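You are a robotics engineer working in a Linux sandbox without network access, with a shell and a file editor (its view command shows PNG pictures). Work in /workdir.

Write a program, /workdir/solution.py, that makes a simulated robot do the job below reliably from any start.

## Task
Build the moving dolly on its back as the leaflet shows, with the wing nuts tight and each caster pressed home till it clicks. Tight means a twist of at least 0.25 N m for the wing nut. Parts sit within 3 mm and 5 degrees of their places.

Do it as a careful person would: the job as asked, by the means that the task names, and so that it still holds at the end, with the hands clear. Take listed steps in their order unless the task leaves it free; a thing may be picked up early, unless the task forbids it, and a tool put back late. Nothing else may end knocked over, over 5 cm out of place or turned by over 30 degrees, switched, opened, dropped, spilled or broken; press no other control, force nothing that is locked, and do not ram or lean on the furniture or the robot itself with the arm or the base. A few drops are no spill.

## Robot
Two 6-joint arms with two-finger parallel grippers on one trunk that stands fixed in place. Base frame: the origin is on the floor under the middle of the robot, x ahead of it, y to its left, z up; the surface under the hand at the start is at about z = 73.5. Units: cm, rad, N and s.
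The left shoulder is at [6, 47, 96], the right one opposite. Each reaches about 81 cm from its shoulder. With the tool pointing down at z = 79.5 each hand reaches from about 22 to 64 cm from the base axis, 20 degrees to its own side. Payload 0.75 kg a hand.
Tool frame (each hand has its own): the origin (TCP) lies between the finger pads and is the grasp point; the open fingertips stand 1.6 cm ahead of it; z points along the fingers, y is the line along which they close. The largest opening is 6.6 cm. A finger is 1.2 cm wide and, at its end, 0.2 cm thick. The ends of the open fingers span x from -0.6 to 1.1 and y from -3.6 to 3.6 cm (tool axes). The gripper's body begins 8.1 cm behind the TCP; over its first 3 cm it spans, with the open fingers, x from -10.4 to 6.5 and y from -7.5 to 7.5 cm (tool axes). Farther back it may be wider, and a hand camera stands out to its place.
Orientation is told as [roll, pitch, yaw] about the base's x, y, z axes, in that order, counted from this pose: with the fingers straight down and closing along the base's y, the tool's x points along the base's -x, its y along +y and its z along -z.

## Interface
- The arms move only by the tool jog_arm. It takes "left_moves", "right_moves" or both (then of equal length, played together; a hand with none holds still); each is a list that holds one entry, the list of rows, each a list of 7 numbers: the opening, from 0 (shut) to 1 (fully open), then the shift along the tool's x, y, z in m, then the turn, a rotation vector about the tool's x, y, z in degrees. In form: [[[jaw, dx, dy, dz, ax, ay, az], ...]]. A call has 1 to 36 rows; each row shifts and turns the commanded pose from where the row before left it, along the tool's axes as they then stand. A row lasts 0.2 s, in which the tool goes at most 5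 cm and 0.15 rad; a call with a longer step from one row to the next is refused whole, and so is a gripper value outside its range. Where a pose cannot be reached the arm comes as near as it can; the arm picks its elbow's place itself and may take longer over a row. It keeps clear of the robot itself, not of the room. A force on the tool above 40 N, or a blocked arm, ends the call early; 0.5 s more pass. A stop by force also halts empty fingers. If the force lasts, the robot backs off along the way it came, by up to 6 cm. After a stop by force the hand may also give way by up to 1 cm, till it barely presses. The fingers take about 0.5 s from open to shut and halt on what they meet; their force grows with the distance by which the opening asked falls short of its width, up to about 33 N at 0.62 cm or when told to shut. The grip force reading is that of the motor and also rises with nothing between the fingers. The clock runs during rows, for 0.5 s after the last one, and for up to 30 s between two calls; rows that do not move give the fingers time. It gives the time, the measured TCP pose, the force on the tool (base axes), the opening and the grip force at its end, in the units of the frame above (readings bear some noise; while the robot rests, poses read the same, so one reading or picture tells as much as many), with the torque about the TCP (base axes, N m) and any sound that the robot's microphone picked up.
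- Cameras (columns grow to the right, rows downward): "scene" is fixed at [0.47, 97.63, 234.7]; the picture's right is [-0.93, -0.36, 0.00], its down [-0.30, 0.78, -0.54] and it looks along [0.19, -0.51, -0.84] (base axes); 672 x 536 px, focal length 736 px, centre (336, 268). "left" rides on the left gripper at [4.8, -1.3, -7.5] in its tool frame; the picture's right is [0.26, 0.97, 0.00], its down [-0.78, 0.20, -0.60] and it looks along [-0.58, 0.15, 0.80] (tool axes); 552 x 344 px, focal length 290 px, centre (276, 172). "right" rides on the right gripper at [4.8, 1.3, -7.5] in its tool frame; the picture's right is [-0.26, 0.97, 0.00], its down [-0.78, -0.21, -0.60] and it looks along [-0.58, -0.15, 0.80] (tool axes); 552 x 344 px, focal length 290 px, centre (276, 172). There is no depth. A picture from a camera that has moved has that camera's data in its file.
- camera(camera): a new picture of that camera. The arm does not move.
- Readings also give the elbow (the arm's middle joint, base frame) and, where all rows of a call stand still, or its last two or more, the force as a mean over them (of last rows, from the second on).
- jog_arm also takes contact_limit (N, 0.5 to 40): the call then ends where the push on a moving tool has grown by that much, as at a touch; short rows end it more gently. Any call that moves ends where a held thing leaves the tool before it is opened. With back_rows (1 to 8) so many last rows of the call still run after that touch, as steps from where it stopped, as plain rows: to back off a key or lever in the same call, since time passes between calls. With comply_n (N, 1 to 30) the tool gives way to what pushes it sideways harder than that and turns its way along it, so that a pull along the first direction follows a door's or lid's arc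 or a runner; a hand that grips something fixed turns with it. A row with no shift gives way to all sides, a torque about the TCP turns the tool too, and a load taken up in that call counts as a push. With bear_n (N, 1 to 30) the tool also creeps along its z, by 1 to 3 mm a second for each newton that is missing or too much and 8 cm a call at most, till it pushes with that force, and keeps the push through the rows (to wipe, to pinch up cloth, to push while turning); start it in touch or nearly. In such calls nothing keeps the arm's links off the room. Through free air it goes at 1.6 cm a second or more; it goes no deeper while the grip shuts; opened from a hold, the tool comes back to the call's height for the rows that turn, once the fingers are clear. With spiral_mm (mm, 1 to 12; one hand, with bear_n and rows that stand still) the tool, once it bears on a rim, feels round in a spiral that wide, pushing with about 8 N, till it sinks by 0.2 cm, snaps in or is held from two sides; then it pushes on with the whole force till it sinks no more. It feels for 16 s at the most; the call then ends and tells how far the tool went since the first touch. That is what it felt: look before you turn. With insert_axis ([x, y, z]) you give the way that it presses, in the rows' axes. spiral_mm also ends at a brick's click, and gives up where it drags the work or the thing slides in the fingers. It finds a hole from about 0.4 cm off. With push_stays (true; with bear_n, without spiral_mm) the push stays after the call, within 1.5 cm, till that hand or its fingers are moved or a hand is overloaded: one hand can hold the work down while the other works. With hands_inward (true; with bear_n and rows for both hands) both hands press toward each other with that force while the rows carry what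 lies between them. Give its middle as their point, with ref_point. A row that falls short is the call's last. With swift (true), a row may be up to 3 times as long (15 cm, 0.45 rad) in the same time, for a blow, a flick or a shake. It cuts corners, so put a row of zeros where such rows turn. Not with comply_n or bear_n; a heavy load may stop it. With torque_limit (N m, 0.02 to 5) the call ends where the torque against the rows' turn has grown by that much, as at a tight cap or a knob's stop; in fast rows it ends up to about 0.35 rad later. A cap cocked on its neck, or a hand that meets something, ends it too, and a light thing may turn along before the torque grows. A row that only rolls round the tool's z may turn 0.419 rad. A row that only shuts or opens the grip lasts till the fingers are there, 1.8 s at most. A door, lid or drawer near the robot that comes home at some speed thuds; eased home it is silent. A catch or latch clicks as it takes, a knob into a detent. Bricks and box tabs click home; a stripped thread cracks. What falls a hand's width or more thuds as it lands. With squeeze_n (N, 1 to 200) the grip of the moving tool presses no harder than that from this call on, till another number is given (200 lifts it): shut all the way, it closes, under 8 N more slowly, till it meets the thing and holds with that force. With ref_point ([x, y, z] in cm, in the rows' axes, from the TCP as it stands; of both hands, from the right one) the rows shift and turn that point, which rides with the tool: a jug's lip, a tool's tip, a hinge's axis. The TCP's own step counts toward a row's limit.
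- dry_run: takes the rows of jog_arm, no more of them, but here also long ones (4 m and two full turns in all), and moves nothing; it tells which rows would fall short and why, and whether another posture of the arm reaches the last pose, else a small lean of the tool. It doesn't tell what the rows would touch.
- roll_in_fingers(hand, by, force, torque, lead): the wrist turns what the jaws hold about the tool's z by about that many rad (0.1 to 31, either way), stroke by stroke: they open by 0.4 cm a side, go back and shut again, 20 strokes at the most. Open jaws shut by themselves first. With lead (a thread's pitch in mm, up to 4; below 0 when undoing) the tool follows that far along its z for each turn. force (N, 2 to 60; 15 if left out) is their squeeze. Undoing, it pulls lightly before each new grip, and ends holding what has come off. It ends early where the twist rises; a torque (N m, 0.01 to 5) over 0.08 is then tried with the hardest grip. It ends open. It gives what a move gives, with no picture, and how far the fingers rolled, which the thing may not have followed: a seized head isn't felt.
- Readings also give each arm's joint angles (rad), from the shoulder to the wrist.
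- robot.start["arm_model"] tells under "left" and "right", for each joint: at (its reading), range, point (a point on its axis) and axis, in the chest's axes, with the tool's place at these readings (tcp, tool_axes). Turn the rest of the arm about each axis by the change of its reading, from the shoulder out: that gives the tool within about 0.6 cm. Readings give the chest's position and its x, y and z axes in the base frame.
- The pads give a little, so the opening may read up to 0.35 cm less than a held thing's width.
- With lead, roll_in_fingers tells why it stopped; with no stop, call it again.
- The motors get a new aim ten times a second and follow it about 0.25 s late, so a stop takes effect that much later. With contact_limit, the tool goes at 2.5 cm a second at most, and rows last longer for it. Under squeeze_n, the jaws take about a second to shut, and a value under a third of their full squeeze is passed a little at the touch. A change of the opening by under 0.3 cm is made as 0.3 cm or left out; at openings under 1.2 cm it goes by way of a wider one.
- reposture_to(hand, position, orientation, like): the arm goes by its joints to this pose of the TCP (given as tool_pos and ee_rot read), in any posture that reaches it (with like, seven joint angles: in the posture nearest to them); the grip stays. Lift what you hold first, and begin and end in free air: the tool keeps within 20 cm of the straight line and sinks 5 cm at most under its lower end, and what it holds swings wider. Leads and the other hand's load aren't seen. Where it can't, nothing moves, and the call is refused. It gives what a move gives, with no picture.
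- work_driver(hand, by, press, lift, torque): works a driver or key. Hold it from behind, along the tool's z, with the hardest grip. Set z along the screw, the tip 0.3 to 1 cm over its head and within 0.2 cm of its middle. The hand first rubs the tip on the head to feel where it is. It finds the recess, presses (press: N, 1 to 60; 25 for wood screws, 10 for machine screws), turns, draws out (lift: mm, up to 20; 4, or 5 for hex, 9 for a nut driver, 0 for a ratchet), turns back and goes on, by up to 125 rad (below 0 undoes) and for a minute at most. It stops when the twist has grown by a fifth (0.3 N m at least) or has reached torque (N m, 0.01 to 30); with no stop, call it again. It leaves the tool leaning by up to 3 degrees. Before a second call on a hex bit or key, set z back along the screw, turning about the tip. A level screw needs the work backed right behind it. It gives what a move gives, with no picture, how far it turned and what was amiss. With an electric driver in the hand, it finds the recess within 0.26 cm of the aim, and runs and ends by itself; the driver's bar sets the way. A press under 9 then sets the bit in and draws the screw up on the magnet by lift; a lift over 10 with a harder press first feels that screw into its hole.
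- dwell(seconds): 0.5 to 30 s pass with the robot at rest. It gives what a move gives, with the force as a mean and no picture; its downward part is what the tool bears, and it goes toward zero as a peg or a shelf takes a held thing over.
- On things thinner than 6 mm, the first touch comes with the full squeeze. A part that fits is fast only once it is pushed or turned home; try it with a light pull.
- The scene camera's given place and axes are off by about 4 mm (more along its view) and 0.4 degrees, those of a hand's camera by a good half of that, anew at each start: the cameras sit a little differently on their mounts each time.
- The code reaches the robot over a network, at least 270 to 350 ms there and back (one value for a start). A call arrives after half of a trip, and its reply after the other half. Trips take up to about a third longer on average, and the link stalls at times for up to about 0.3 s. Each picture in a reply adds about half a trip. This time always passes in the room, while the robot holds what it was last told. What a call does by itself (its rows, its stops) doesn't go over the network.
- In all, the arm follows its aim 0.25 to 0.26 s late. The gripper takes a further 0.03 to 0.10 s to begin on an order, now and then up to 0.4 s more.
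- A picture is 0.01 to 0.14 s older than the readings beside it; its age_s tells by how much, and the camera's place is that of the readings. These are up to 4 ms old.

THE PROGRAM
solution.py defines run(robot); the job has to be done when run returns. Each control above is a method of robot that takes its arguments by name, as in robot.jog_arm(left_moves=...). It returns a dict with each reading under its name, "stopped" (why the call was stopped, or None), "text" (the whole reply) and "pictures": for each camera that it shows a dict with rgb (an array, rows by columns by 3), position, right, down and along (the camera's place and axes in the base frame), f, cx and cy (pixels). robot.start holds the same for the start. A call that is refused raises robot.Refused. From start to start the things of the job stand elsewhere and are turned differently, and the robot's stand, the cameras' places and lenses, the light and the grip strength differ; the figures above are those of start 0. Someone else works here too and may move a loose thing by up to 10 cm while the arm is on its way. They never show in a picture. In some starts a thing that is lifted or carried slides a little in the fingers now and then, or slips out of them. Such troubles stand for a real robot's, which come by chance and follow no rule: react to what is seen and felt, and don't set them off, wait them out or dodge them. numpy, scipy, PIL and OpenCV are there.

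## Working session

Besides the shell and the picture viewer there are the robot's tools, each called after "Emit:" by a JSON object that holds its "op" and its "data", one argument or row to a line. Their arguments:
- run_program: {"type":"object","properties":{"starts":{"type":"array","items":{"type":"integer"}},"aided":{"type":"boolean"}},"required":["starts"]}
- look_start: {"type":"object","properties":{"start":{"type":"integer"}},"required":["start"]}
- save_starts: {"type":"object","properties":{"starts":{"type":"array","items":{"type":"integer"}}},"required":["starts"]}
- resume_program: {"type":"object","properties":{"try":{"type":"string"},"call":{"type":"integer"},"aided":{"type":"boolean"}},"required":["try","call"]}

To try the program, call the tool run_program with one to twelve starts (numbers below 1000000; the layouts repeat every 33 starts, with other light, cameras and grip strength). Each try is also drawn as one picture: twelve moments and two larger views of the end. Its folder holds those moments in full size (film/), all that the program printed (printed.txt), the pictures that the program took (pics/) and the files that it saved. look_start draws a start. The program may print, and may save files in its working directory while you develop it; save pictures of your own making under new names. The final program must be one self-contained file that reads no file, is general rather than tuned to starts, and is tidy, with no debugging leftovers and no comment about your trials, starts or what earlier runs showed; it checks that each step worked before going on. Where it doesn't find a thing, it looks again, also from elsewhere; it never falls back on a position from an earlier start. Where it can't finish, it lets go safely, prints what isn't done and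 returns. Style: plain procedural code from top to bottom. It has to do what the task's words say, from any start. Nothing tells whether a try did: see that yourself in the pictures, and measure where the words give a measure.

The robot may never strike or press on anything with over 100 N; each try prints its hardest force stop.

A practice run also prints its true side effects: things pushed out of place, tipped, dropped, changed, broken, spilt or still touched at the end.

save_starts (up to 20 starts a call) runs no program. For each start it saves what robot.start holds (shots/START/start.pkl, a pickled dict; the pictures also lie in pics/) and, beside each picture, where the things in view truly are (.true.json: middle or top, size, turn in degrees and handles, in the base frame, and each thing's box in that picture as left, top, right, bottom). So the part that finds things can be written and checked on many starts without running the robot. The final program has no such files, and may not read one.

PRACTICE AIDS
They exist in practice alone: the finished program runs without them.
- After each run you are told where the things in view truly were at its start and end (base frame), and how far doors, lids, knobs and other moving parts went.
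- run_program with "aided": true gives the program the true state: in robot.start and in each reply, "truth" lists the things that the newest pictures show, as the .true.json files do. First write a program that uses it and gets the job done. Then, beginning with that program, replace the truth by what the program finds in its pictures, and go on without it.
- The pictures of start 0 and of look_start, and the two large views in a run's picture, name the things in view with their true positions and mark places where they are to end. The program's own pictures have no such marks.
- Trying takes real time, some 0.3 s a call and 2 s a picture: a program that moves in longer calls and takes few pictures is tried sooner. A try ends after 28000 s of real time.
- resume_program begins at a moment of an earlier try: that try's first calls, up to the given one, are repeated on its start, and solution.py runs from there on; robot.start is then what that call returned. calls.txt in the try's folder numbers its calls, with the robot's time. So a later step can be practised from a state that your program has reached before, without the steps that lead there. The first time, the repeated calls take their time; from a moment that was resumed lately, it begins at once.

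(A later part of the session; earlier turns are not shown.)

```bash
cd /workdir && cat src/p8_skills.py
```

```text
# ---------------------------------------------------------------- keeping track of the work

def swivels(kind, turns):
    """Turns of a part about its round axes, which leave much of its outline as it is."""
    turns = np.r_[turns, np.negative(turns)]
    return dict(nut=[*rz(turns)], caster=[*rz(turns), *(shift(*WHEEL) @ ry(turns) @ inv(shift(*WHEEL)))]).get(kind, [])


def refit(thing, view, slack):
    """Fits a loose thing anew, from near where it was."""
    trial = fit_loose(view, thing, slack)
    if trial['match'] < 0.72:
        trial = max([trial] + [fit_loose(view, dict(thing, T=thing['T'] @ T), slack) for T in swivels(thing['kind'], (0.3, 0.6, 1.0))], key=merit)
    trace_view('refit', view, trial)  # DEV
    trace('moved', six_of(inv(thing['T']) @ trial['T']))  # DEV
    if matches(trial):
        thing['T'] = trial['T']
    return matches(trial)


def refit_grip(hand, view, slack=1.0):
    """Fits how the part lies in the fingers, with more slack where it seems to have slid or turned."""
    thing, trials = held_by(hand), []
    grip, turns = thing['grip'], (0.15, 0.3, 0.45, 0.6, 0.75) if thing['kind'] == 'nut' else (0.1, 0.25, 0.45)
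    turned = [grip @ T for T in swivels(thing['kind'], turns)] + list(shift(*PINCH) @ ry(np.array([0.2, -0.2, 0.45, -0.45])) @ TO_PINCH @ grip)
    for scale, T in [(slack, grip)] + [(1, T) for T in turned] + [(2, grip), (4, grip)]:
        trial = dict(thing, T=view['tool'] @ T)
        spread = scale * np.array([0.2, 0.06 + 0.06 / scale, 0.15, 0.03, 0.08, 0.03])
        fit([view], [trial], others_than(thing), [([trial], view['tool'] @ shift(*PINCH), spread)], (int(24 * scale), 8, 4, 2.5))
        trial['drawn'] = STATE.get('drawn')  # DEV
        trials.append(trial)
        if trials[0]['match'] > 0.82:
            break
    best = max(trials, key=lambda t: merit(t) + 0.03 * t['seen'] * (t is trials[0]))
    STATE['drawn'] = best['drawn']  # DEV
    trace_view('grip', view, best)  # DEV
    trace('slid', len(trials), six_of(TO_PINCH @ inv(view['tool']) @ best['T'] @ inv(thing['grip']) @ shift(*PINCH)).round(2).tolist())  # DEV
    if matches(best):
        thing.update(grip=inv(view['tool']) @ best['T'], T=best['T'])
    return matches(best)


def fit_assembly(view, deck, slack):
    """Copies of the deck and its wooden and rubber parts, fitted as one from the given pose of the deck."""
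    trials = [dict(t, T=deck if t['seat'] is None else deck @ t['seat']) for t in assembly() if t['kind'] not in ('nut', 'caster')]
    pivot = shift(*view['tool'][:2, 3], TABLE_Z + 3)
    fit([view], trials, others_than(*trials), [(trials, pivot, [slack, slack, 0.1, 0.003, 0.003, slack / 25])], (int(40 * slack) + 6, 8, 4))
    return trials


def match_of(trials):
    """The share of the edges that are found; with hardly any in view, nothing speaks against the poses."""
    return (sum(t['seen'] * t['match'] for t in trials) + 8) / (sum(t['seen'] for t in trials) + 8)


def refit_assembly(view, slack=0.3, least=0):
    """Fits the assembly as a whole, then each part within its play. False where the view doesn't bear it out."""
    level_assembly()
    tries = [fit_assembly(view, STATE['deck']['T'], slack)]
    if match_of(tries[0]) < 0.6:
        tries.append(fit_assembly(view, STATE['deck']['T'], 1.3))
    trials = max(tries, key=lambda trials: sum(map(merit, trials)))
    freedoms = [([t], t['T'], [PLAY_IN_SEAT[t['kind']]] * 2 + [0.02, 0.001, 0.001, PLAY_IN_SEAT[t['kind']] / 7]) for t in trials[1:]]
    fit([view], trials, others_than(*trials), freedoms + [(trials, trials[0]['T'], [0.1, 0.1, 0.05, 0.001, 0.001, 0.004])], (7, 4, 2.5))
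    trace_view('assembly', view, *trials)  # DEV
    trace('deck moved', six_of(inv(STATE['deck']['T']) @ trials[0]['T']).round(3).tolist())  # DEV
    if match_of(trials) < 0.6 or sum(t['seen'] for t in trials) < least:
        return False
    move_assembly(trials[0]['T'])
    for thing in assembly():
        thing['T'] = next((t['T'] for t in trials if t['name'] is thing['name']), thing['T'])
    return True


def stand_back(hand, point, distance=18, elsewhere=False):
    """Raises the hand to where its camera has the point well in view, if asked from another side than now."""
    arm, heading = STATE[hand], yaw_of(tool_of(hand) @ DOWN)
    poses = np.array([viewpoint(hand, point, distance + more, heading + turn, tilt) for more in (0, 4)
                      for turn in np.arange(-6, 7) * 0.4 for tilt in (0, 0.25, -0.25, 0.5, -0.5)])
    q = joints_for(hand, poses)
    cost = abs(q - arm['q']) @ [2, 2, 1, 1, 1, 0.6] + 100 * ~in_range(q) + 100 * (path_gaps(room_for(steep=1), hand, q, FULL_OPEN) < 2)
    cost += 50 * elsewhere * (apart(poses @ arm['mount'], tool_of(hand) @ arm['mount']) < 11)
    return travel(hand, poses[cost.argmin()], None if held_by(hand) else FULL_OPEN)


def find_assembly(hand):
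    """Looks for the deck from higher up, where it is not where it was."""
    for distance in (24, 31):
        deck = STATE['deck']['T']
        stand_back(hand, apply(deck, (-5 * SIDE[hand], 0, 3)), distance)
        view = look(hand)
        if refit_assembly(view, 0.6, 25):
            return True
        places = RANDOM.uniform(-1, 1, (200, 3)) * [10, 10, 0.3]
        tries = [fit_assembly(view, deck @ shift(x, y) @ rz(turn), 1.5) for x, y, turn in places]
        move_assembly(max(tries, key=lambda trials: sum(map(merit, trials)))[0]['T'])
        if refit_assembly(view, 0.6, 25):
            return True
        move_assembly(deck)
    return False


def holds(hand):
    """Whether the fingers still hold their part; if not, it has to be looked for."""
    thing, arm = held_by(hand), STATE[hand]
    if thing and not (arm['grasp'] > 1.5 and abs(arm['width'] - thing['width'] + 0.1) < 0.55):
        trace('LOST', thing['kind'])  # DEV
        forget(thing)
        work_jaws(hand, min(arm['width'] + 1, FULL_OPEN), squeeze_n=200)
        glide(hand, tool_of(hand) @ shift(z=-BACK_OFF))
    return held_by(hand) is not None


# ---------------------------------------------------------------- taking and setting down

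SQUEEZE = dict(spine=200, rail=200, nut=200, ring=4, caster=200)
HANDY_SPOT = (36, 28)
# The opening at which fingertips that are a little too low meet a wing nut's flange.
FLANGE = 2.3


def over_deck(thing):
    return (abs(apply(inv(STATE['deck']['T']), thing['T'][:3, 3]))[:2] < (20, 13.5)).all()


def resists_pull(hand):
    """Whether the held part stays down under a light pull."""
    ease(hand)
    low = tool_of(hand)[2, 3]
    stroke(hand, (0, 0, 0.2))
    for _ in range(8):
        trace('pull', round(tool_of(hand)[2, 3] - low, 2), felt_way(hand)[1:3])  # DEV
        if tool_of(hand)[2, 3] > low + 0.6 or felt_way(hand)[1:3].mean() < -1.4:
            break
        shove(hand, np.array([0, 0, 0.2]), 0.1, touching=True)
    resists = tool_of(hand)[2, 3] <= low + 0.6
    ease(hand)
    return resists


def take(move):
    """Shuts the fingers on a thing as planned. False where it lies otherwise than the plan had it, or isn't felt."""
    thing, hand, opening = move['thing'], move['hand'], move['opening']
    grasp, planned = move['grasp'] @ rolled(move['roll']), thing['T']
    trace('PLAN', thing['kind'], thing['T'][:3, 3], hand, 'cost %.1f width %.1f roll %.2f lean %.0f own %.0f' % (move['cost'], move['width'], move['roll'], np.degrees(PI - lean_of(thing['T'] @ move['grasp'])), np.degrees(lean_of(thing['T']))), None if move['place'] is None else (move['place'][:3, 3], np.degrees(lean_of(move['place'])).round()))  # DEV
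    take_turn(hand)
    if not travel(hand, planned @ grasp @ shift(z=-BACK_OFF), FULL_OPEN):
        return False
    view = look(hand)
    take_in(view)
    if not any(t is thing for t in STATE['things']) or not refit(thing, view, 0.5):
        forget(thing)
        return False
    if apart(thing['T'] @ grasp, planned @ grasp) > 2 or np.isinf(pose_costs(room_for(thing), hand, thing['T'] @ grasp, opening, -0.1)):
        trace('REPLAN')  # DEV
        return False
    glide(hand, thing['T'] @ grasp @ shift(z=-2.6), opening=opening)
    if not refit(thing, look(hand), 0.2):
        forget(thing)
        return False
    nudge(hand, thing['T'] @ grasp @ shift(z=-1.3))
    settle(hand, thing['T'] @ grasp @ shift(z=-1.3), across=0.2, height=0.6, tries=2)
    nudge(hand, thing['T'] @ grasp)
    if not settle(hand, thing['T'] @ grasp, across=0.15, height=0.17, tries=3):
        glide(hand, tool_of(hand) @ shift(z=-BACK_OFF))
        return False
    work_jaws(hand, 0, squeeze_n=SQUEEZE[thing['kind']])
    if thing['kind'] == 'nut' and abs(STATE[hand]['width'] - FLANGE) < 0.3:
        work_jaws(hand, opening)
        nudge(hand, shift(z=0.3) @ tool_of(hand))
        work_jaws(hand, 0)
    grip = rolled(move['roll'] - kept_roll(thing['kind'], move['roll'])) @ inv(tool_of(hand)) @ thing['T']
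    thing.update(held=hand, width=move['width'], grip=shift(y=-(grip @ move['grasp'] @ inv(TO_PINCH))[1, 3]) @ grip)
    return holds(hand)


def is_caught(hand):
    """Whether the part just taken is fast on the assembly."""
    thing = held_by(hand)
    return over_deck(thing) and thing['T'][2, 3] > TABLE_Z + DECK_TOP + 2.4 and resists_pull(hand)


def lift(hand):
    """Lifts the part just taken and looks how it lies in the fingers. False where it doesn't come along."""
    thing = held_by(hand)
    glide(hand, shift(z=BACK_OFF) @ tool_of(hand))
    if holds(hand) and not refit_grip(hand, look(hand)):
        glide(hand, shift(z=0.2 - BACK_OFF) @ tool_of(hand))
        let_go(hand)
        forget(thing)
    return holds(hand)


def let_go(hand):
    thing = held_by(hand)
    thing['held'] = None
    work_jaws(hand, min(thing['width'] + 1.0, FULL_OPEN), squeeze_n=200)
    glide(hand, tool_of(hand) @ shift(z=-BACK_OFF))


def set_down(hand, place=None):
    """Lays the held part down at the given place or, where the grip doesn't allow that, at another."""
    thing, room = held_by(hand), room_for()
    places, costs = spare_places(room, thing['kind'])
    if place is not None:
        places, costs = np.vstack([[place], places]), np.r_[-20, costs]
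    places = places[:, None] @ ALIKE[thing['kind']]
    costs = costs[:, None] + pose_costs(room, hand, places @ inv(thing['grip']), min(thing['width'] + 0.8, FULL_OPEN), -0.1)
    if np.isinf(costs.min(initial=np.inf)):
        return lower_here(hand)
    place = places.reshape(-1, 4, 4)[costs.argmin()]
    travel(hand, shift(z=3) @ place @ inv(thing['grip']))
    if not holds(hand):
        return
    refit_grip(hand, look(hand))
    T = place @ inv(thing['grip'])
    glide(hand, shift(z=1) @ T)
    for height in (0.1, 0):
        if tool_of(hand)[2, 3] > T[2, 3] + 0.25 and pressing(hand) < 5:
            nudge(hand, shift(z=height) @ T)
    if holds(hand):
        thing['T'] = shift(*thing['T'][:2, 3] - place[:2, 3]) @ place
        let_go(hand)
        if not refit(thing, look(hand), 0.4):
            forget(thing)


def lower_here(hand):
    """Lets the held part down onto whatever is under it, in whatever attitude it has."""
    thing = held_by(hand)
    points = apply(thing['T'], CLOUDS[thing['kind']])
    glide(hand, shift(z=0.1 - (points[:, 2] - room_for()['tops'][cells_of(points)]).min()) @ tool_of(hand), 0.5)
    let_go(hand)
    forget(thing)


TIP_LEANS = (ALL_ROUND[:, None] @ ry(np.radians([0, 12, -12, 24, -24, 36, -36, 48, -48])) @ DOWN @ shift(-0.3, 0, -1.59)).reshape(-1, 4, 4)


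def is_fixed(thing):
    return thing['seat'] is not None or thing is STATE['deck']


def fingertip_costs(thing, points, ways, hands=tuple(SIDE)):
    """Costs by hand, point and lean of having shut fingertips at points by a thing, and of going on from there."""
    tools = shift(*apply(thing['T'], points).T)[:, None] @ TIP_LEANS
    before, after = room_for(), room_for(*assembly() if is_fixed(thing) else [thing])
    return np.array([pose_costs(before, hand, tools, 0) + pose_costs(after, hand, shift(*np.transpose(ways))[:, None] @ tools, 0) for hand in hands])


def set_fingertips(thing, point, by=(0, 0, 0), hands=tuple(SIDE)):
    """Brings shut fingertips to a point by a thing, leaning so that they can go on by so much. Returns the hand."""
    costs = fingertip_costs(thing, [point], [by], hands)[:, 0]
    h, k = np.unravel_index(costs.argmin(), costs.shape)
    hand = hands[h]
    trace('tips', hand, costs.min(), np.degrees(PI - lean_of(TIP_LEANS[k])))  # DEV
    if np.isinf(costs.min()):
        return None
    take_turn(hand)
    travel(hand, shift(*apply(thing['T'], point)) @ TIP_LEANS[k] @ shift(z=-BACK_OFF), FULL_OPEN)
    if not (refit_assembly(look(hand), 0.5) if is_fixed(thing) else refit(thing, look(hand), 0.5)):
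        return None
    T = shift(*apply(thing['T'], point)) @ TIP_LEANS[k]
    work_jaws(hand, 0)
    glide(hand, T @ shift(z=-1.2))
    nudge(hand, T)
    settle(hand, T, across=0.2, tries=2)
    return hand


def slide(thing, point, by, force=0, hands=tuple(SIDE)):
    """Slides a thing by so much along the table, with fingertips beside it or, given a force, on its top."""
    hand = set_fingertips(thing, point, by, hands)
    if hand:
        if force:
            stroke(hand, (0, 0, -0.5), force)
        haul(hand, by, force)
        ease(hand)
        glide(hand, tool_of(hand) @ shift(z=-BACK_OFF))
        work_jaws(hand, FULL_OPEN)
    return hand


def push_deck(distance):
    """Pushes the deck away by its near edge."""
    deck = STATE['deck']
    hand = slide(deck, (0, -13.7, 0.8), deck['T'][:3, 1] * (distance + 0.9))
    if hand:
        move_assembly(deck['T'] @ shift(y=distance))
        find_assembly(hand)


def draw_deck(hand, distance):
    """Draws the deck's end on this hand's side closer, by the seated spine."""
    deck, end = STATE['deck'], -SIDE[hand]
    if slide(deck, (12 * end, 2.7, DECK_TOP + 0.6), -deck['T'][:3, 1] * (distance + 0.9), hands=[hand]):
        move_assembly(deck['T'] @ shift(-11 * end) @ rz(-end * distance / 23) @ shift(11 * end))
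        find_assembly(hand)


def drag(thing, point, by, force):
    """Slides a loose part, then looks where it has got to."""
    hand = slide(thing, point, by, force)
    if hand:
        thing['T'] = shift(*by * 0.9) @ thing['T']
        stand_back(hand, thing['T'][:3, 3], 24)
    if not (hand and refit(thing, look(hand), 1.5)):
        forget(thing)


def free_spine(spine):
    """Draws the spine out from under the robot's platform, after making room for that where the deck is in the way."""
    def gap():
        return -apply(inv(STATE['deck']['T']), spine['T'][:3, 3])[1] - 14

    wanted = np.clip(23.5 - spine['T'][0, 3], 1.5, 6)
    if gap() < wanted + 1.5 and apart(STATE['deck']['T'], STATE['deck at first']) < 1:
        push_deck(min(wanted + 2 - gap(), 3.3))
    drag(spine, (0, 0.5 * np.sign(spine['T'][0, 1]), 1.3), np.array([np.clip(gap() - 2, 1, wanted), 0, 0]), 9)


def free_part(thing):
    """Slides a part to where fingers can take it: pushed from behind, or else dragged by its top, a ring by its hole."""
    kind, room = thing['kind'], room_for(thing)
    ways = np.vstack([ALL_ROUND[:, :3, 0] * far for far in (2, 4, 6)])
    costs = grasp_costs(room, kind, (shift(*ways.T) @ thing['T'])[:, None] @ ALIKE[kind]).min(axis=(0, 2, 3))
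    if np.isinf(costs.min()):
        costs = 3 * np.linalg.norm(abs(thing['T'][:3, 3] + ways)[:, :2] - HANDY_SPOT, axis=1)
    costs += [np.inf if max(sunk(shift(*way * k) @ thing['T'], kind, room['tops']).max() for k in (0.5, 1)) > 0.6 else np.linalg.norm(way) for way in ways]
    heart, points = apply(thing['T'], HEART.get(kind, (0, 0, 0))), apply(thing['T'], CLOUDS[kind])
    behind = heart + unit(ways) * (((points - heart) @ unit(ways).T).min(axis=0) - 0.7)[:, None]
    behind[:, 2] = points[:, 2].min() + 0.45
    behind, pushes = apply(inv(thing['T']), behind), ways + 0.7 * unit(ways)
    push_costs = costs + fingertip_costs(thing, behind, pushes).min(axis=(0, 2)) + RANDOM.uniform(0, 3, len(ways))
    trace('free', kind, costs.min(), push_costs.min(), ways[costs.argmin()], ways[push_costs.argmin()])  # DEV
    if np.isinf(costs.min()):
        forget(thing)
    elif np.isfinite(push_costs.min()) and kind != 'ring':
        drag(thing, behind[push_costs.argmin()], pushes[push_costs.argmin()], 0)
    else:
        top = np.r_[heart[:2], room_for()['tops'][cells_of(heart)] + 0.5]
        drag(thing, apply(inv(thing['T']), top), ways[costs.argmin()], 0 if kind == 'ring' else 6)


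# ---------------------------------------------------------------- seating parts

# How far over its seat a part first meets what it goes on, and the point of it that has to line up.
ENTRY = dict(spine=PEG_TOP - DECK_TOP, rail=STUD_TOP - DECK_TOP, nut=STUD_TOP - DECK_TOP - RAIL_TOP, ring=BOSS_TOP - RAIL_TOP,
             caster=STEM - COLLAR)
MATING = dict(spine=(0, 0, -0.8), rail=(0, 0, 0), nut=(0, 0, 0), ring=(0, 0, -0.7), caster=(0, 0, -STEM))
# How low a part has to be brought before it is let go.
LOW_ENOUGH = dict(spine=0.3, rail=0.9, ring=0.3, caster=0.85)
# A part that seems no farther than this from its place is on its pins; one that isn't lies much farther off.
NEAR_ENOUGH = dict(spine=0.65, rail=0.6, nut=0.8, ring=0.8, caster=0.8)
PLAY_IN_SEAT = dict(spine=0.04, rail=0.1, ring=0.1)


def off_seat(thing, seat):
    return six_of(inv(seat_at(thing['kind'], seat)) @ thing['T'])


def astray(thing, seat):
    """How far the farthest point of a part is beside or above its place; a round part may be turned as it likes."""
    off, points = inv(seat_at(thing['kind'], seat)) @ thing['T'], CLOUDS[thing['kind']]
    if ALIKE_IN_SEAT[thing['kind']] is ALL_ROUND:
        off = off @ rz(-yaw_of(off))
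    return np.linalg.norm(np.maximum(apply(off, points) - points, [-np.inf, -np.inf, 0]), axis=1).max()


def over_seat(thing, seat, height):
    """The tool's pose that has the held part so high over its seat, and the point of the tool that has to be there."""
    return shift(z=height) @ seat_at(thing['kind'], seat) @ inv(thing['grip']), apply(thing['grip'], MATING[thing['kind']])


def askew(thing):
    """Whether a nut has turned or slid so far in the fingers that the wrist can't spin it on its stud."""
    return thing['kind'] == 'nut' and (lean_of(thing['grip'] @ DOWN) > 0.15 or np.hypot(*thing['grip'][:2, 3]) > 0.5)


def line_up(hand, seat):
    """Brings the held part just over its seat. Returns the seat, turned as the part is to sit in it, or None."""
    thing = held_by(hand)
    kind = thing['kind']
    seats = seat @ ALIKE_IN_SEAT[kind]
    tools = shift(z=LET_GO[kind]) @ seat_at(kind, seat) @ ALIKE_IN_SEAT[kind] @ inv(thing['grip'])
    costs = pose_costs(room_for(), hand, tools, min(thing['width'] + 0.8, FULL_OPEN), -0.2)
    if kind == 'nut':
        costs += 3 * abs(joints_for(hand, tools)[:, 5] - 2.3 * SIDE[hand])
    trace('seat cost', costs.min().round(1))  # DEV
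    seat = seats[costs.argmin()]
    if np.isinf(costs.min()) or askew(thing) or not travel(hand, over_seat(thing, seat, ENTRY[kind] + 3)[0]):
        return None
    for height, slack in ((1.5, 0.5), (0.7, 0.15), (0.7, 0.1)):
        if not holds(hand):
            return None
        view = look(hand)
        if not refit_grip(hand, view, slack * 2) or askew(thing):
            return None
        if not refit_assembly(view, slack):
            find_assembly(hand)
            return None
        T, point = over_seat(thing, seat, ENTRY[kind] + height)
        if height < 1 and np.linalg.norm(six_of(inv(T) @ tool_of(hand))[3:] * [1, 1, 1.5]) < 0.02:
            nudge(hand, T, point)
            break
        glide(hand, T, 0.7)
    for height in (0.4, 0.3, 0.22, 0.15):
        off = apply(tool_of(hand), point) - apply(over_seat(thing, seat, ENTRY[kind])[0], point)
        if np.hypot(*off[:2]) > 0.07 or off[2] > 0.5:
            nudge(hand, over_seat(thing, seat, ENTRY[kind] + height)[0], point)
    return seat if holds(hand) else None


def feel_round(hand):
    down = tool_of(hand)[:3, :3].T @ [0, 0, -1]
    send(hand, np.zeros((3, 6)), bear_n=6, spiral_mm=5, insert_axis=down.tolist())


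def wiggle(hand):
    """Circles and twists the held part a little, to free it where it binds."""
    order, angles = STATE[hand]['order'], np.arange(17) * PI / 4
    size = np.sin(np.linspace(0, PI, 17)) ** 0.5
    poses = shift(0.2 * size * np.cos(angles), 0.2 * size * np.sin(angles)) @ level_at(order) @ rz(0.035 * size * np.sin(1.5 * angles))
    poses = poses @ inv(level_at(order)) @ order
    send(hand, six_of(inv(poses[:-1]) @ poses[1:]), touching=True)


def lower_in(hand, seat):
    """Lowers the held part onto its pins, feeling for them where it rests on their ends, and looks whether it is down."""
    thing = held_by(hand)
    entry, low = ENTRY[thing['kind']], LOW_ENOUGH[thing['kind']]
    if off_seat(thing, seat)[2] > entry - 0.4:
        nudge(hand, *over_seat(thing, seat, entry - 0.4), 0.2, touching=True)
    remedies = [feel_round, wiggle]
    for _ in range(12):
        height = off_seat(thing, seat)[2]
        trace('lower', off_seat(thing, seat).round(3).tolist(), round(pressing(hand), 1))  # DEV
        if not holds(hand):
            return False
        if height < low or np.hypot(*off_seat(thing, seat)[:2]) > 0.75:
            break
        if pressing(hand) < 4:
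            shove(hand, np.array([0, 0, -min(height - LET_GO[thing['kind']], 0.35 if height > entry - 0.5 else 0.9)]), 0.3, touching=True)
        elif remedies:
            remedies.pop(0 if height > entry - 0.45 else -1)(hand)
        else:
            break
    view = look(hand)
    refit_grip(hand, view)
    refit_assembly(view, 0.3)
    trace('down', off_seat(thing, seat).round(3).tolist(), round(astray(thing, seat), 2))  # DEV
    return astray(thing, seat) < low + 0.5


def press_till_click(hand):
    for force in range(11, 52, 5):
        if STATE['clicked'] or pressing(hand) > 27 or not stroke(hand, (0, 0, 0), force):
            break
    ease(hand)
    return STATE['clicked']


def sight_part(hand, thing, seat, released):
    """The better of two fits of a part that was let go: in its seat, or as it was released over that."""
    kind, view = thing['kind'], look(hand)
    if not refit_assembly(view, 0.3) and find_assembly(hand):
        view = look(hand)
    home = seat_at(kind, seat)
    trials = [fit_loose(view, dict(thing, T=home), 0.1, 0.2 if kind in ('nut', 'caster') else 0.01, 0.01),
              fit_loose(view, dict(thing, T=home @ released), 0.4, 0.1, 0.08)]
    for t in trials:  # DEV
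        trace('inspect', off_seat(t, seat).round(3).tolist(), '%.2f/%.0f astray %.2f' % (t['match'], t['seen'], astray(t, seat)))  # DEV
    trace_view('inspect', view, trials[-1])  # DEV
    return max(trials, key=lambda t: t['match'] + 0.05 * (t is trials[0]))


def inspect(hand, thing, seat, fast):
    """Counts a part to the assembly if it was felt to be fast or is seen in its place, from up to three sides."""
    kind = thing['kind']
    if ALIKE_IN_SEAT[kind] is ALL_ROUND:
        seat = seat @ rz(yaw_of(inv(seat_at(kind, seat)) @ thing['T']))
    released, thing['T'] = inv(seat_at(kind, seat)) @ thing['T'], seat_at(kind, seat)
    for attempt in range(3):
        stand_back(hand, thing['T'][:3, 3], 18 + 2 * attempt, attempt > 0)
        seen = sight_part(hand, thing, seat, released)
        sits = matches(seen) and astray(seen, seat) < NEAR_ENOUGH[kind]
        if sits or fast:
            thing.update(seat=seat, T=seen['T'] if sits else seat_at(kind, seat))
            return True
    thing['T'] = seen['T']
    if not matches(seen):
        forget(thing)
    return False


# ---------------------------------------------------------------- screwing a wing nut down

PITCH, TIGHT = 0.125, 0.45
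# The openings that clear and that catch the wings, the angle at which the fingers meet these, and the run-up.
WIDE, NARROW, CATCH, RUN_UP = 5.8, 2.7, 1.0, 0.75


def wrist_roll(hand):
    return -SIDE[hand] * STATE[hand]['q'][5]


def start_nut(hand, seat):
    """Sets the held nut on its stud and gives it the first turn. True where it has caught the thread."""
    nut = held_by(hand)
    nudge(hand, *over_seat(nut, seat, ENTRY['nut'] - 0.15), 0.15, touching=True)
    for _ in range(4):
        trace('lower', off_seat(nut, seat).round(3).tolist(), round(pressing(hand), 1))  # DEV
        if pressing(hand) > 2.5:
            break
        shove(hand, np.array([0, 0, -0.2]), 0.1, touching=True)
    if np.hypot(*off_seat(nut, seat)[:2]) > 0.22 or pressing(hand) > 18:
        return False
    roll(hand, min(PI + 0.6, 2.9 - wrist_roll(hand)), 0.25, touching=True)
    trace('started', off_seat(nut, seat).round(3).tolist(), round(pressing(hand), 1))  # DEV
    return resists_pull(hand) and holds(hand)


def sight_nut(hand, nut, seat):
    """Finds how the wings stand. False where the stud is in plain view with no nut on it."""
    view = look(hand)
    refit_assembly(view, 0.3)
    nut['T'] = shift(z=off_seat(nut, seat)[2].clip(0, ENTRY['nut'])) @ level_at(seat_at('nut', seat)) @ rz(yaw_of(nut['T']))
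    best = max((fit_loose(view, dict(nut, T=nut['T'] @ rz(turn)), 0.08, 0.15, 0.02) for turn in np.arange(-4, 4) * PI / 8), key=merit)
    trace_view('nut', view, best)  # DEV
    trace('nut', six_of(inv(nut['T']) @ best['T']).round(3).tolist(), 'height %.2f' % off_seat(best, seat)[2])  # DEV
    if matches(best):
        nut['T'] = level_at(nut['T']) @ rz(yaw_of(best['T']))
    return best['match'] > 0.3 or best['seen'] < 20


def centre_on(hand, seat):
    """Sets the open fingers upright round the stud, at the height of the wings."""
    T = shift(z=2.94) @ level_at(seat_at('nut', seat)) @ rz(yaw_of(tool_of(hand) @ DOWN)) @ DOWN
    if lean_of(tool_of(hand) @ DOWN) > 0.05:
        glide(hand, T, 0.5)
    if apart(tool_of(hand), T) > 0.22:
        settle(hand, T, across=0.15, height=0.2, tries=2)
        ease(hand)


def tighten(hand):
    """Turns on in small steps while the twist rises."""
    for _ in range(9):
        if abs(STATE[hand]['torque'][2]) > TIGHT or wrist_roll(hand) > 3.0:
            break
        roll(hand, 0.035, touching=True)
    return abs(STATE[hand]['torque'][2]) > TIGHT


def screw_down(hand, nut, seat):
    """Pushes the wings round with the parted fingers, half a turn a stroke, till the nut is tight."""
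    height, tight, nut['held'] = min(ENTRY['nut'] - PITCH / 2, off_seat(nut, seat)[2] + 0.15), False, None
    work_jaws(hand, WIDE)
    for count in range(30):
        if count % 3 == 0 and not sight_nut(hand, nut, seat):
            break
        centre_on(hand, seat)
        wings = yaw_of(inv(tool_of(hand)) @ nut['T'])
        roll(hand, (wrist_roll(hand) + wings + CATCH - RUN_UP + 2.9) % PI - 2.9 - wrist_roll(hand), opening=WIDE)
        begun = wrist_roll(hand)
        reply = roll(hand, min(PI + RUN_UP, 2.7 - begun), 0.4 if height > 0.24 else 0.085, opening=NARROW, torque_limit=0.15, touching=True)
        tight = bool(reply['stopped']) and tighten(hand)
        height -= (wrist_roll(hand) - begun - RUN_UP) / (2 * PI) * PITCH
        nut['T'] = shift(z=max(height, 0)) @ level_at(seat_at('nut', seat)) @ rz(yaw_of(tool_of(hand) @ rz(-CATCH)))
        trace('stroke', count, 'height %.2f' % height, tight)  # DEV
        roll(hand, -0.3, 0.15, touching=True)
        work_jaws(hand, WIDE)
        if tight:
            break
    glide(hand, shift(z=BACK_OFF) @ tool_of(hand))
    return tight
```

```bash
cd /workdir && cat src/p9_job.py; cat build.py; cat src/dev.py; cat src/x9.py; cat sum.sh
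```

```text
# ---------------------------------------------------------------- the job

NAMES = dict(spine='spine', rail='rails', nut='wing nuts', ring='bumper rings', caster='casters')


def hand_for(y):
    return 'left' if y > STATE['deck']['T'][1, 3] else 'right'


def search(kind):
    """Looks for a missing part, first round the spot where one was missed, then all over the table."""
    def found():
        return len(all_of(kind)) >= COUNT[kind]

    x, y = np.clip(STATE['missed'], (20, -58), (74, 58))
    for reach in (5, 14):
        if not found():
            survey(hand_for(y), patch(x - reach, x + reach, y - reach, y + reach), found)
    survey_table(found)


def put_in(hand, seat):
    """Takes the held part to its seat and makes it fast there. True once it is seen to sit."""
    thing = held_by(hand)
    kind = thing['kind']
    STATE['clicked'] = False
    for _ in range(4):
        turned = line_up(hand, seat)
        if turned is not None and (start_nut if kind == 'nut' else lower_in)(hand, turned):
            return make_fast(hand, turned)
        if not holds(hand):
            return False
        if turned is not None:
            trace('RETRY')  # DEV
            ease(hand)
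            glide(hand, shift(z=ENTRY[kind] + 2 - off_seat(thing, turned)[2]) @ tool_of(hand), 0.7)
        if not holds(hand):
            return False
    set_down(hand)
    return False


def put_in_caught(hand, seat):
    """Goes on with a held part that is already caught on its seat; one that is caught elsewhere is left there."""
    thing = held_by(hand)
    turned = min(seat @ ALIKE_IN_SEAT[thing['kind']], key=lambda s: np.linalg.norm(off_seat(thing, s)[3:]))
    trace('CAUGHT', off_seat(thing, turned))  # DEV
    if np.hypot(*off_seat(thing, turned)[:2]) < 0.75 and (thing['kind'] == 'nut' or lower_in(hand, turned)):
        return make_fast(hand, turned)
    if holds(hand):
        let_go(hand)
        forget(thing)
    find_assembly(hand)
    return False


def make_fast(hand, seat):
    """Screws down, presses home or lets go of the part that is held in its seat. True once it is seen to sit."""
    thing = held_by(hand)
    kind = thing['kind']
    trace_state('%s%d in' % (kind, len(assembly())))  # DEV
    if kind == 'nut':
        fast = screw_down(hand, thing, seat)
    else:
        fast = kind == 'caster' and press_till_click(hand)
        let_go(hand)
    if not inspect(hand, thing, seat, fast):
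        return False
    if kind == 'nut' and not fast:
        STATE['doubts'].append('a wing nut is on its stud but did not get tight')
    if kind == 'caster' and not fast and not press_wheel(thing):
        STATE['doubts'].append('a caster was pressed hard but not heard to click')
    return True


def press_wheel(caster):
    """Presses on the wheel of a caster that hasn't clicked yet."""
    for _ in range(3):
        hand = None if STATE['clicked'] else set_fingertips(caster, np.add(WHEEL, (0, 0, 3.0)))
        if hand:
            stroke(hand, (0, 0, -0.5), 5)
            press_till_click(hand)
            glide(hand, tool_of(hand) @ shift(z=-BACK_OFF))
    return STATE['clicked']


def bring_studs_in_reach():
    """Draws an end of the deck a little closer where its hand could not stand upright over each stud."""
    room, seats = room_of([], 3), seats_of('nut')
    for _ in range(3):
        costs = [seat_costs(room, 'nut', seat).min() for seat in seats]
        if max(costs) > 5 and apart(STATE['deck']['T'], STATE['deck at first']) < 2.6:
            draw_deck('right' if seats[np.argmax(costs)][0, 3] > 0 else 'left', 3.0)


def next_move(things, seat, mishaps):
    """The next move for the things, or for a neighbour that is in their way; None where no grasp will do."""
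    whim = min(mishaps, 4)
    move = clearing_move(things, whim) if mishaps in (4, 9) else None
    return move or best_move(things, seat, whim) or righting_move(things, whim) or clearing_move(things, whim)


def mount(kind, seat):
    """Gets a part into a seat, with a fresh look and a new plan after each mishap."""
    mishaps = 0
    for _ in range(32):
        if mishaps:  # DEV
            trace('MISHAPS', mishaps)  # DEV
        if mishaps > 15:
            break
        if len(all_of(kind)) < COUNT[kind]:
            search(kind)
        things = [t for t in loose(kind) if over_deck(t)] or loose(kind)
        if not things:
            mishaps += 3
        elif np.isinf(seat_costs(room_for(*things), kind, seat).min()):
            mishaps += 3
            trace('SEAT out of reach')  # DEV
            x, y = seat_at(kind, seat)[:2, 3]
            survey(hand_for(y), patch(x - 6, x + 6, y - 6, y + 6))
            if kind != 'spine':
                bring_studs_in_reach()
        elif not (move := next_move(things, seat, mishaps)):
            mishaps += 1
            trace('STUCK', kind, things[0]['T'][:3, 3])  # DEV
            (free_spine if kind == 'spine' and things[0]['T'][0, 3] < 23 else free_part)(things[0])
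        elif not take(move):
            mishaps += 1
        elif is_caught(move['hand']):
            if put_in_caught(move['hand'], seat):
                return True
            mishaps += 1
        elif not lift(move['hand']):
            mishaps += 1
        elif move['place'] is not None:
            set_down(move['hand'], move['place'])
        elif put_in(move['hand'], seat):
            return True
        else:
            mishaps += 1
    return False


def wake(robot):
    STATE.update(robot=robot, things=[], white={}, clicked=False, doubts=[], missed=(45, -35))
    STATE['robot'] = Counted(robot)  # DEV
    for hand in SIDE:
        STATE[hand] = dict(errors=np.zeros(15), opening=FULL_OPEN, parked=False)
    take_reading(robot.start)
    for hand in SIDE:
        arm, way = STATE[hand], felt_way(hand)
        arm.update(way=way, order=order_for(hand, arm['q'], way), mount=find_mount(hand, robot.start['pictures'][hand]))


def get_ready():
    sights = []
    if not (find_deck() and calibrate('right', sights) and calibrate('left', sights)):
        return False
    STATE['deck at first'] = STATE['deck']['T']
    place_leaflet(survey_table())
    survey_table(all_found)
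    trace_state('surveyed')  # DEV
    return True


def build():
    """Mounts the parts in the leaflet's order. False where one of them can't be mounted."""
    for kind in STEPS:
        for seat in seats_of(kind):
            if any(t['kind'] == kind and apart(t['seat'], seat) < 1 for t in assembly()[1:]):  # DEV
                continue  # DEV
            if not mount(kind, seat):
                return False
            if kind == 'spine':
                bring_studs_in_reach()
            trace_state('done%d' % (len(assembly()) - 1))  # DEV
    return True


def clear_away():
    """Sets down whatever is still held and takes the hands up to their own sides."""
    for hand in SIDE:
        if held_by(hand):
            set_down(hand)
        park(hand)


def look_over():
    """A last look at each end of the dolly, from well clear of it."""
    for hand in SIDE:
        stand_back(hand, apply(STATE['deck']['T'], (-STUD_X * SIDE[hand], 0, 5)), 33)
        if not refit_assembly(look(hand), 0.6, 25):
            STATE['doubts'].append('the %s end does not look as it should' % hand)


def report():
    seated = [t['kind'] for t in STATE['things'] if t['seat'] is not None]
    undone = ['%d of the %d %s not mounted' % (COUNT[k] - seated.count(k), COUNT[k], NAMES[k]) for k in STEPS if seated.count(k) < COUNT[k]]
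    print('Not done: ' + '; '.join(undone + STATE['doubts']) if undone or STATE['doubts'] else 'The dolly is built.')


def run(robot):
    wake(robot)
    built = False
    try:
        built = get_ready() and build()
    except (robot.Refused, ValueError) as trouble:
        STATE['doubts'].append('the work broke off (%s)' % trouble)
        import traceback; trace(traceback.format_exc())  # DEV
    clear_away()
    if built:
        look_over()
    report()
import sys,glob,re
def source(parts,dev=True):
    s=''.join(open(p).read() for p in parts)
    if not dev: s=''.join(l for l in s.splitlines(True) if '# DEV' not in l)
    return s
if __name__=='__main__':
    a=sys.argv[1:]
    core=sorted(glob.glob('/workdir/src/p*.py'))
    if a==['final']: s=source(core,False)
    else: s=source(core+['/workdir/src/dev.py']+a)
    open('/workdir/solution.py','w').write(s)
    open('/workdir/lib.py','w').write(source(core+['/workdir/src/dev.py']))
    compile(s,'solution.py','exec')


import pickle, os, time
LOG = dict(lines=[], views=[], n=0)
np.set_printoptions(precision=2, suppress=True, linewidth=200)


def trace(*words):
    LOG['lines'].append(' '.join(str(w) for w in words))
    if LOG.get('echo'):
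        print(LOG['lines'][-1])


def trace_reply(hand, reply, q, felt):
    arm = STATE[hand]
    off = tool_of(hand)[:3, 3] - tool_at(hand, q)[:3, 3]
    extra = [l.split('; the commanded')[0][:110] for l in reply['text'].split('\n') if not l.startswith(('time', 'stops so far', 'left_', 'right_', 'chest', 'left joints', 'right joints'))]
    LOG.setdefault('raw', []).append(dict(hand=hand, expected=q, q=arm['q'], F=arm['force'], M=arm['torque'], way=arm['way'], felt=felt, held=(held_by(hand) or {}).get('kind'), t=reply['time'], stopped=reply['stopped']))
    f = lambda v, n=2: '[' + ' '.join('%.*f' % (n, x) for x in v) + ']'
    trace('  ', hand[0] + '%.0f' % reply['time'], f(tool_of(hand)[:3, 3]), 'off' + f(off), 'w%.2f/%.0f' % (arm['width'], arm['grasp']), 'F' + f(arm['force'], 0), 'Mz%.2f' % arm['torque'][2], f(felt[1:3], 1), ' | '.join(extra))


def trace_view(tag, view, *things):
    LOG['n'] += 1
    im = cv2.resize(view['rgb'], None, fx=1.5, fy=1.5, interpolation=cv2.INTER_CUBIC)
    d = STATE.pop('drawn', None)
    if d:
        for p, g in zip(d['pixels'], d['good']):
            cv2.circle(im, tuple(np.round(((p + .5) * 1.5 - .5) * 16).astype(int)), 14, (0, 255, 0) if g else (255, 0, 255), -1, cv2.LINE_AA, 4)
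    words = ' '.join('%s %.2f/%.0f' % (t['kind'], t.get('match', 0), t.get('seen', 0)) for t in things)
    cv2.putText(im, '%d %s' % (LOG['n'], tag), (4, 18), 0, 0.6, (255, 255, 0), 2)
    trace('view', LOG['n'], tag, words)
    if not LOG.get('nosave'):
        cv2.imwrite('f%03d.jpg' % LOG['n'], im[..., ::-1], [cv2.IMWRITE_JPEG_QUALITY, 88])
        LOG['views'].append(dict(n=LOG['n'], tag=tag, view={k: v for k, v in view.items() if k not in ('rgb', 'image')},
                                 png=cv2.imencode('.png', view['rgb'])[1], things=[dict(t) for t in STATE['things']], used=[dict(t) for t in things]))


def trace_look(tag, view):
    STATE.pop('drawn', None)
    trace_view(tag, view)


def trace_save():
    trace('TIME cpu %.0f jog %.0f camera %.0f' % (time.process_time(), LOG.get('jog_arm', 0), LOG.get('camera', 0)))
    open('trace.txt', 'w').write('\n'.join(LOG['lines']) + '\n')
    pickle.dump(dict(views=LOG['views'], states=LOG.get('states'), raw=LOG.get('raw')), open('trace.pkl', 'wb'))


def trace_state(tag):
    LOG.setdefault('states', {})[tag] = pickle.dumps({k: v for k, v in STATE.items() if k not in ('robot', 'drawn')})
    trace('STATE', tag, 'call', LOG.get('calls'))
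    if tag == LOG.get('stop'):
        raise StopIteration


class Counted:
    def __init__(self, robot):
        self.robot = robot

    def __getattr__(self, name):
        item = getattr(self.robot, name)
        if name in ('start', 'Refused'):
            return item

        def call(**kw):
            t0 = time.time()
            reply = item(**kw)
            LOG[name] = LOG.get(name, 0) + time.time() - t0
            LOG['calls'] = LOG.get('calls', 0) + 1
            return reply
        return call


def resume(robot, run, tag):
    STATE.update(pickle.loads(pickle.load(open('/workdir/runs/%s/trace.pkl' % run, 'rb'))['states'][tag]), robot=Counted(robot))
    take_reading(robot.start)
    STATE.setdefault('deck at first', STATE['deck']['T'])
    trace('BASE', robot.start['time'])
    for hand in SIDE:
        STATE[hand].update(way=felt_way(hand), order=order_for(hand, STATE[hand]['q'], felt_way(hand)))


KIND_OF = {'dolly deck': 'deck', 'dolly spine': 'spine', 'dolly rail': 'rail', 'wing nut': 'nut', 'bumper ring': 'ring', 'stem caster': 'caster', 'caster stand': 'stand'}


def truth_things(truth):
    out = []
    for t in truth:
        kind = KIND_OF[t['name']]
        yaw = np.radians(t['yaw'])
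        T = flat_at(*t['centre'][:2], yaw) @ shift(z={'spine': 0.8, 'ring': 0.7}.get(kind, 0))
        if kind == 'caster':
            T = shift(*t['centre']) @ rz(yaw) @ rx(np.radians(t['tilt'])) @ shift(-1.05, 0, -1.7)
        if not any(o['kind'] == kind and apart(o['T'], T) < 1 for o in out):
            out.append(new_thing(kind, T))
    return out


RESUME = {}
whole_run = run


def run(robot):
    try:
        if robot.start['time'] > 1:
            name, tag, LOG['stop'] = RESUME[min(RESUME, key=lambda t: abs(t - robot.start['time']))]
            resume(robot, name, tag)
            built = build()
            clear_away()
            if built:
                look_over()
            report()
        else:
            whole_run(robot)
    except StopIteration:
        pass
    finally:
        trace_save()
#!/bin/bash
# short story of a run
grep -E "^(PLAN|REPLAN|MISHAPS|LOST|FORGET|RETRY|STATE done|STUCK|SEAT|tips|TIME|seat cost inf)|force on the tool passed|left the tool|blocked|out of reach|heard: [^s]" runs/$1/trace.txt | sed 's/ off\[[^]]*\]//; s/stopped in row [0-9]* ([a-z]* hand)://; s/(the readings.*//; s/ roll 0.00//; s/ None$//; s/^STATE //; s/  */ /g' | cut -c1-125 | awk '{ if ($0!=p) print; p=$0 }'
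```

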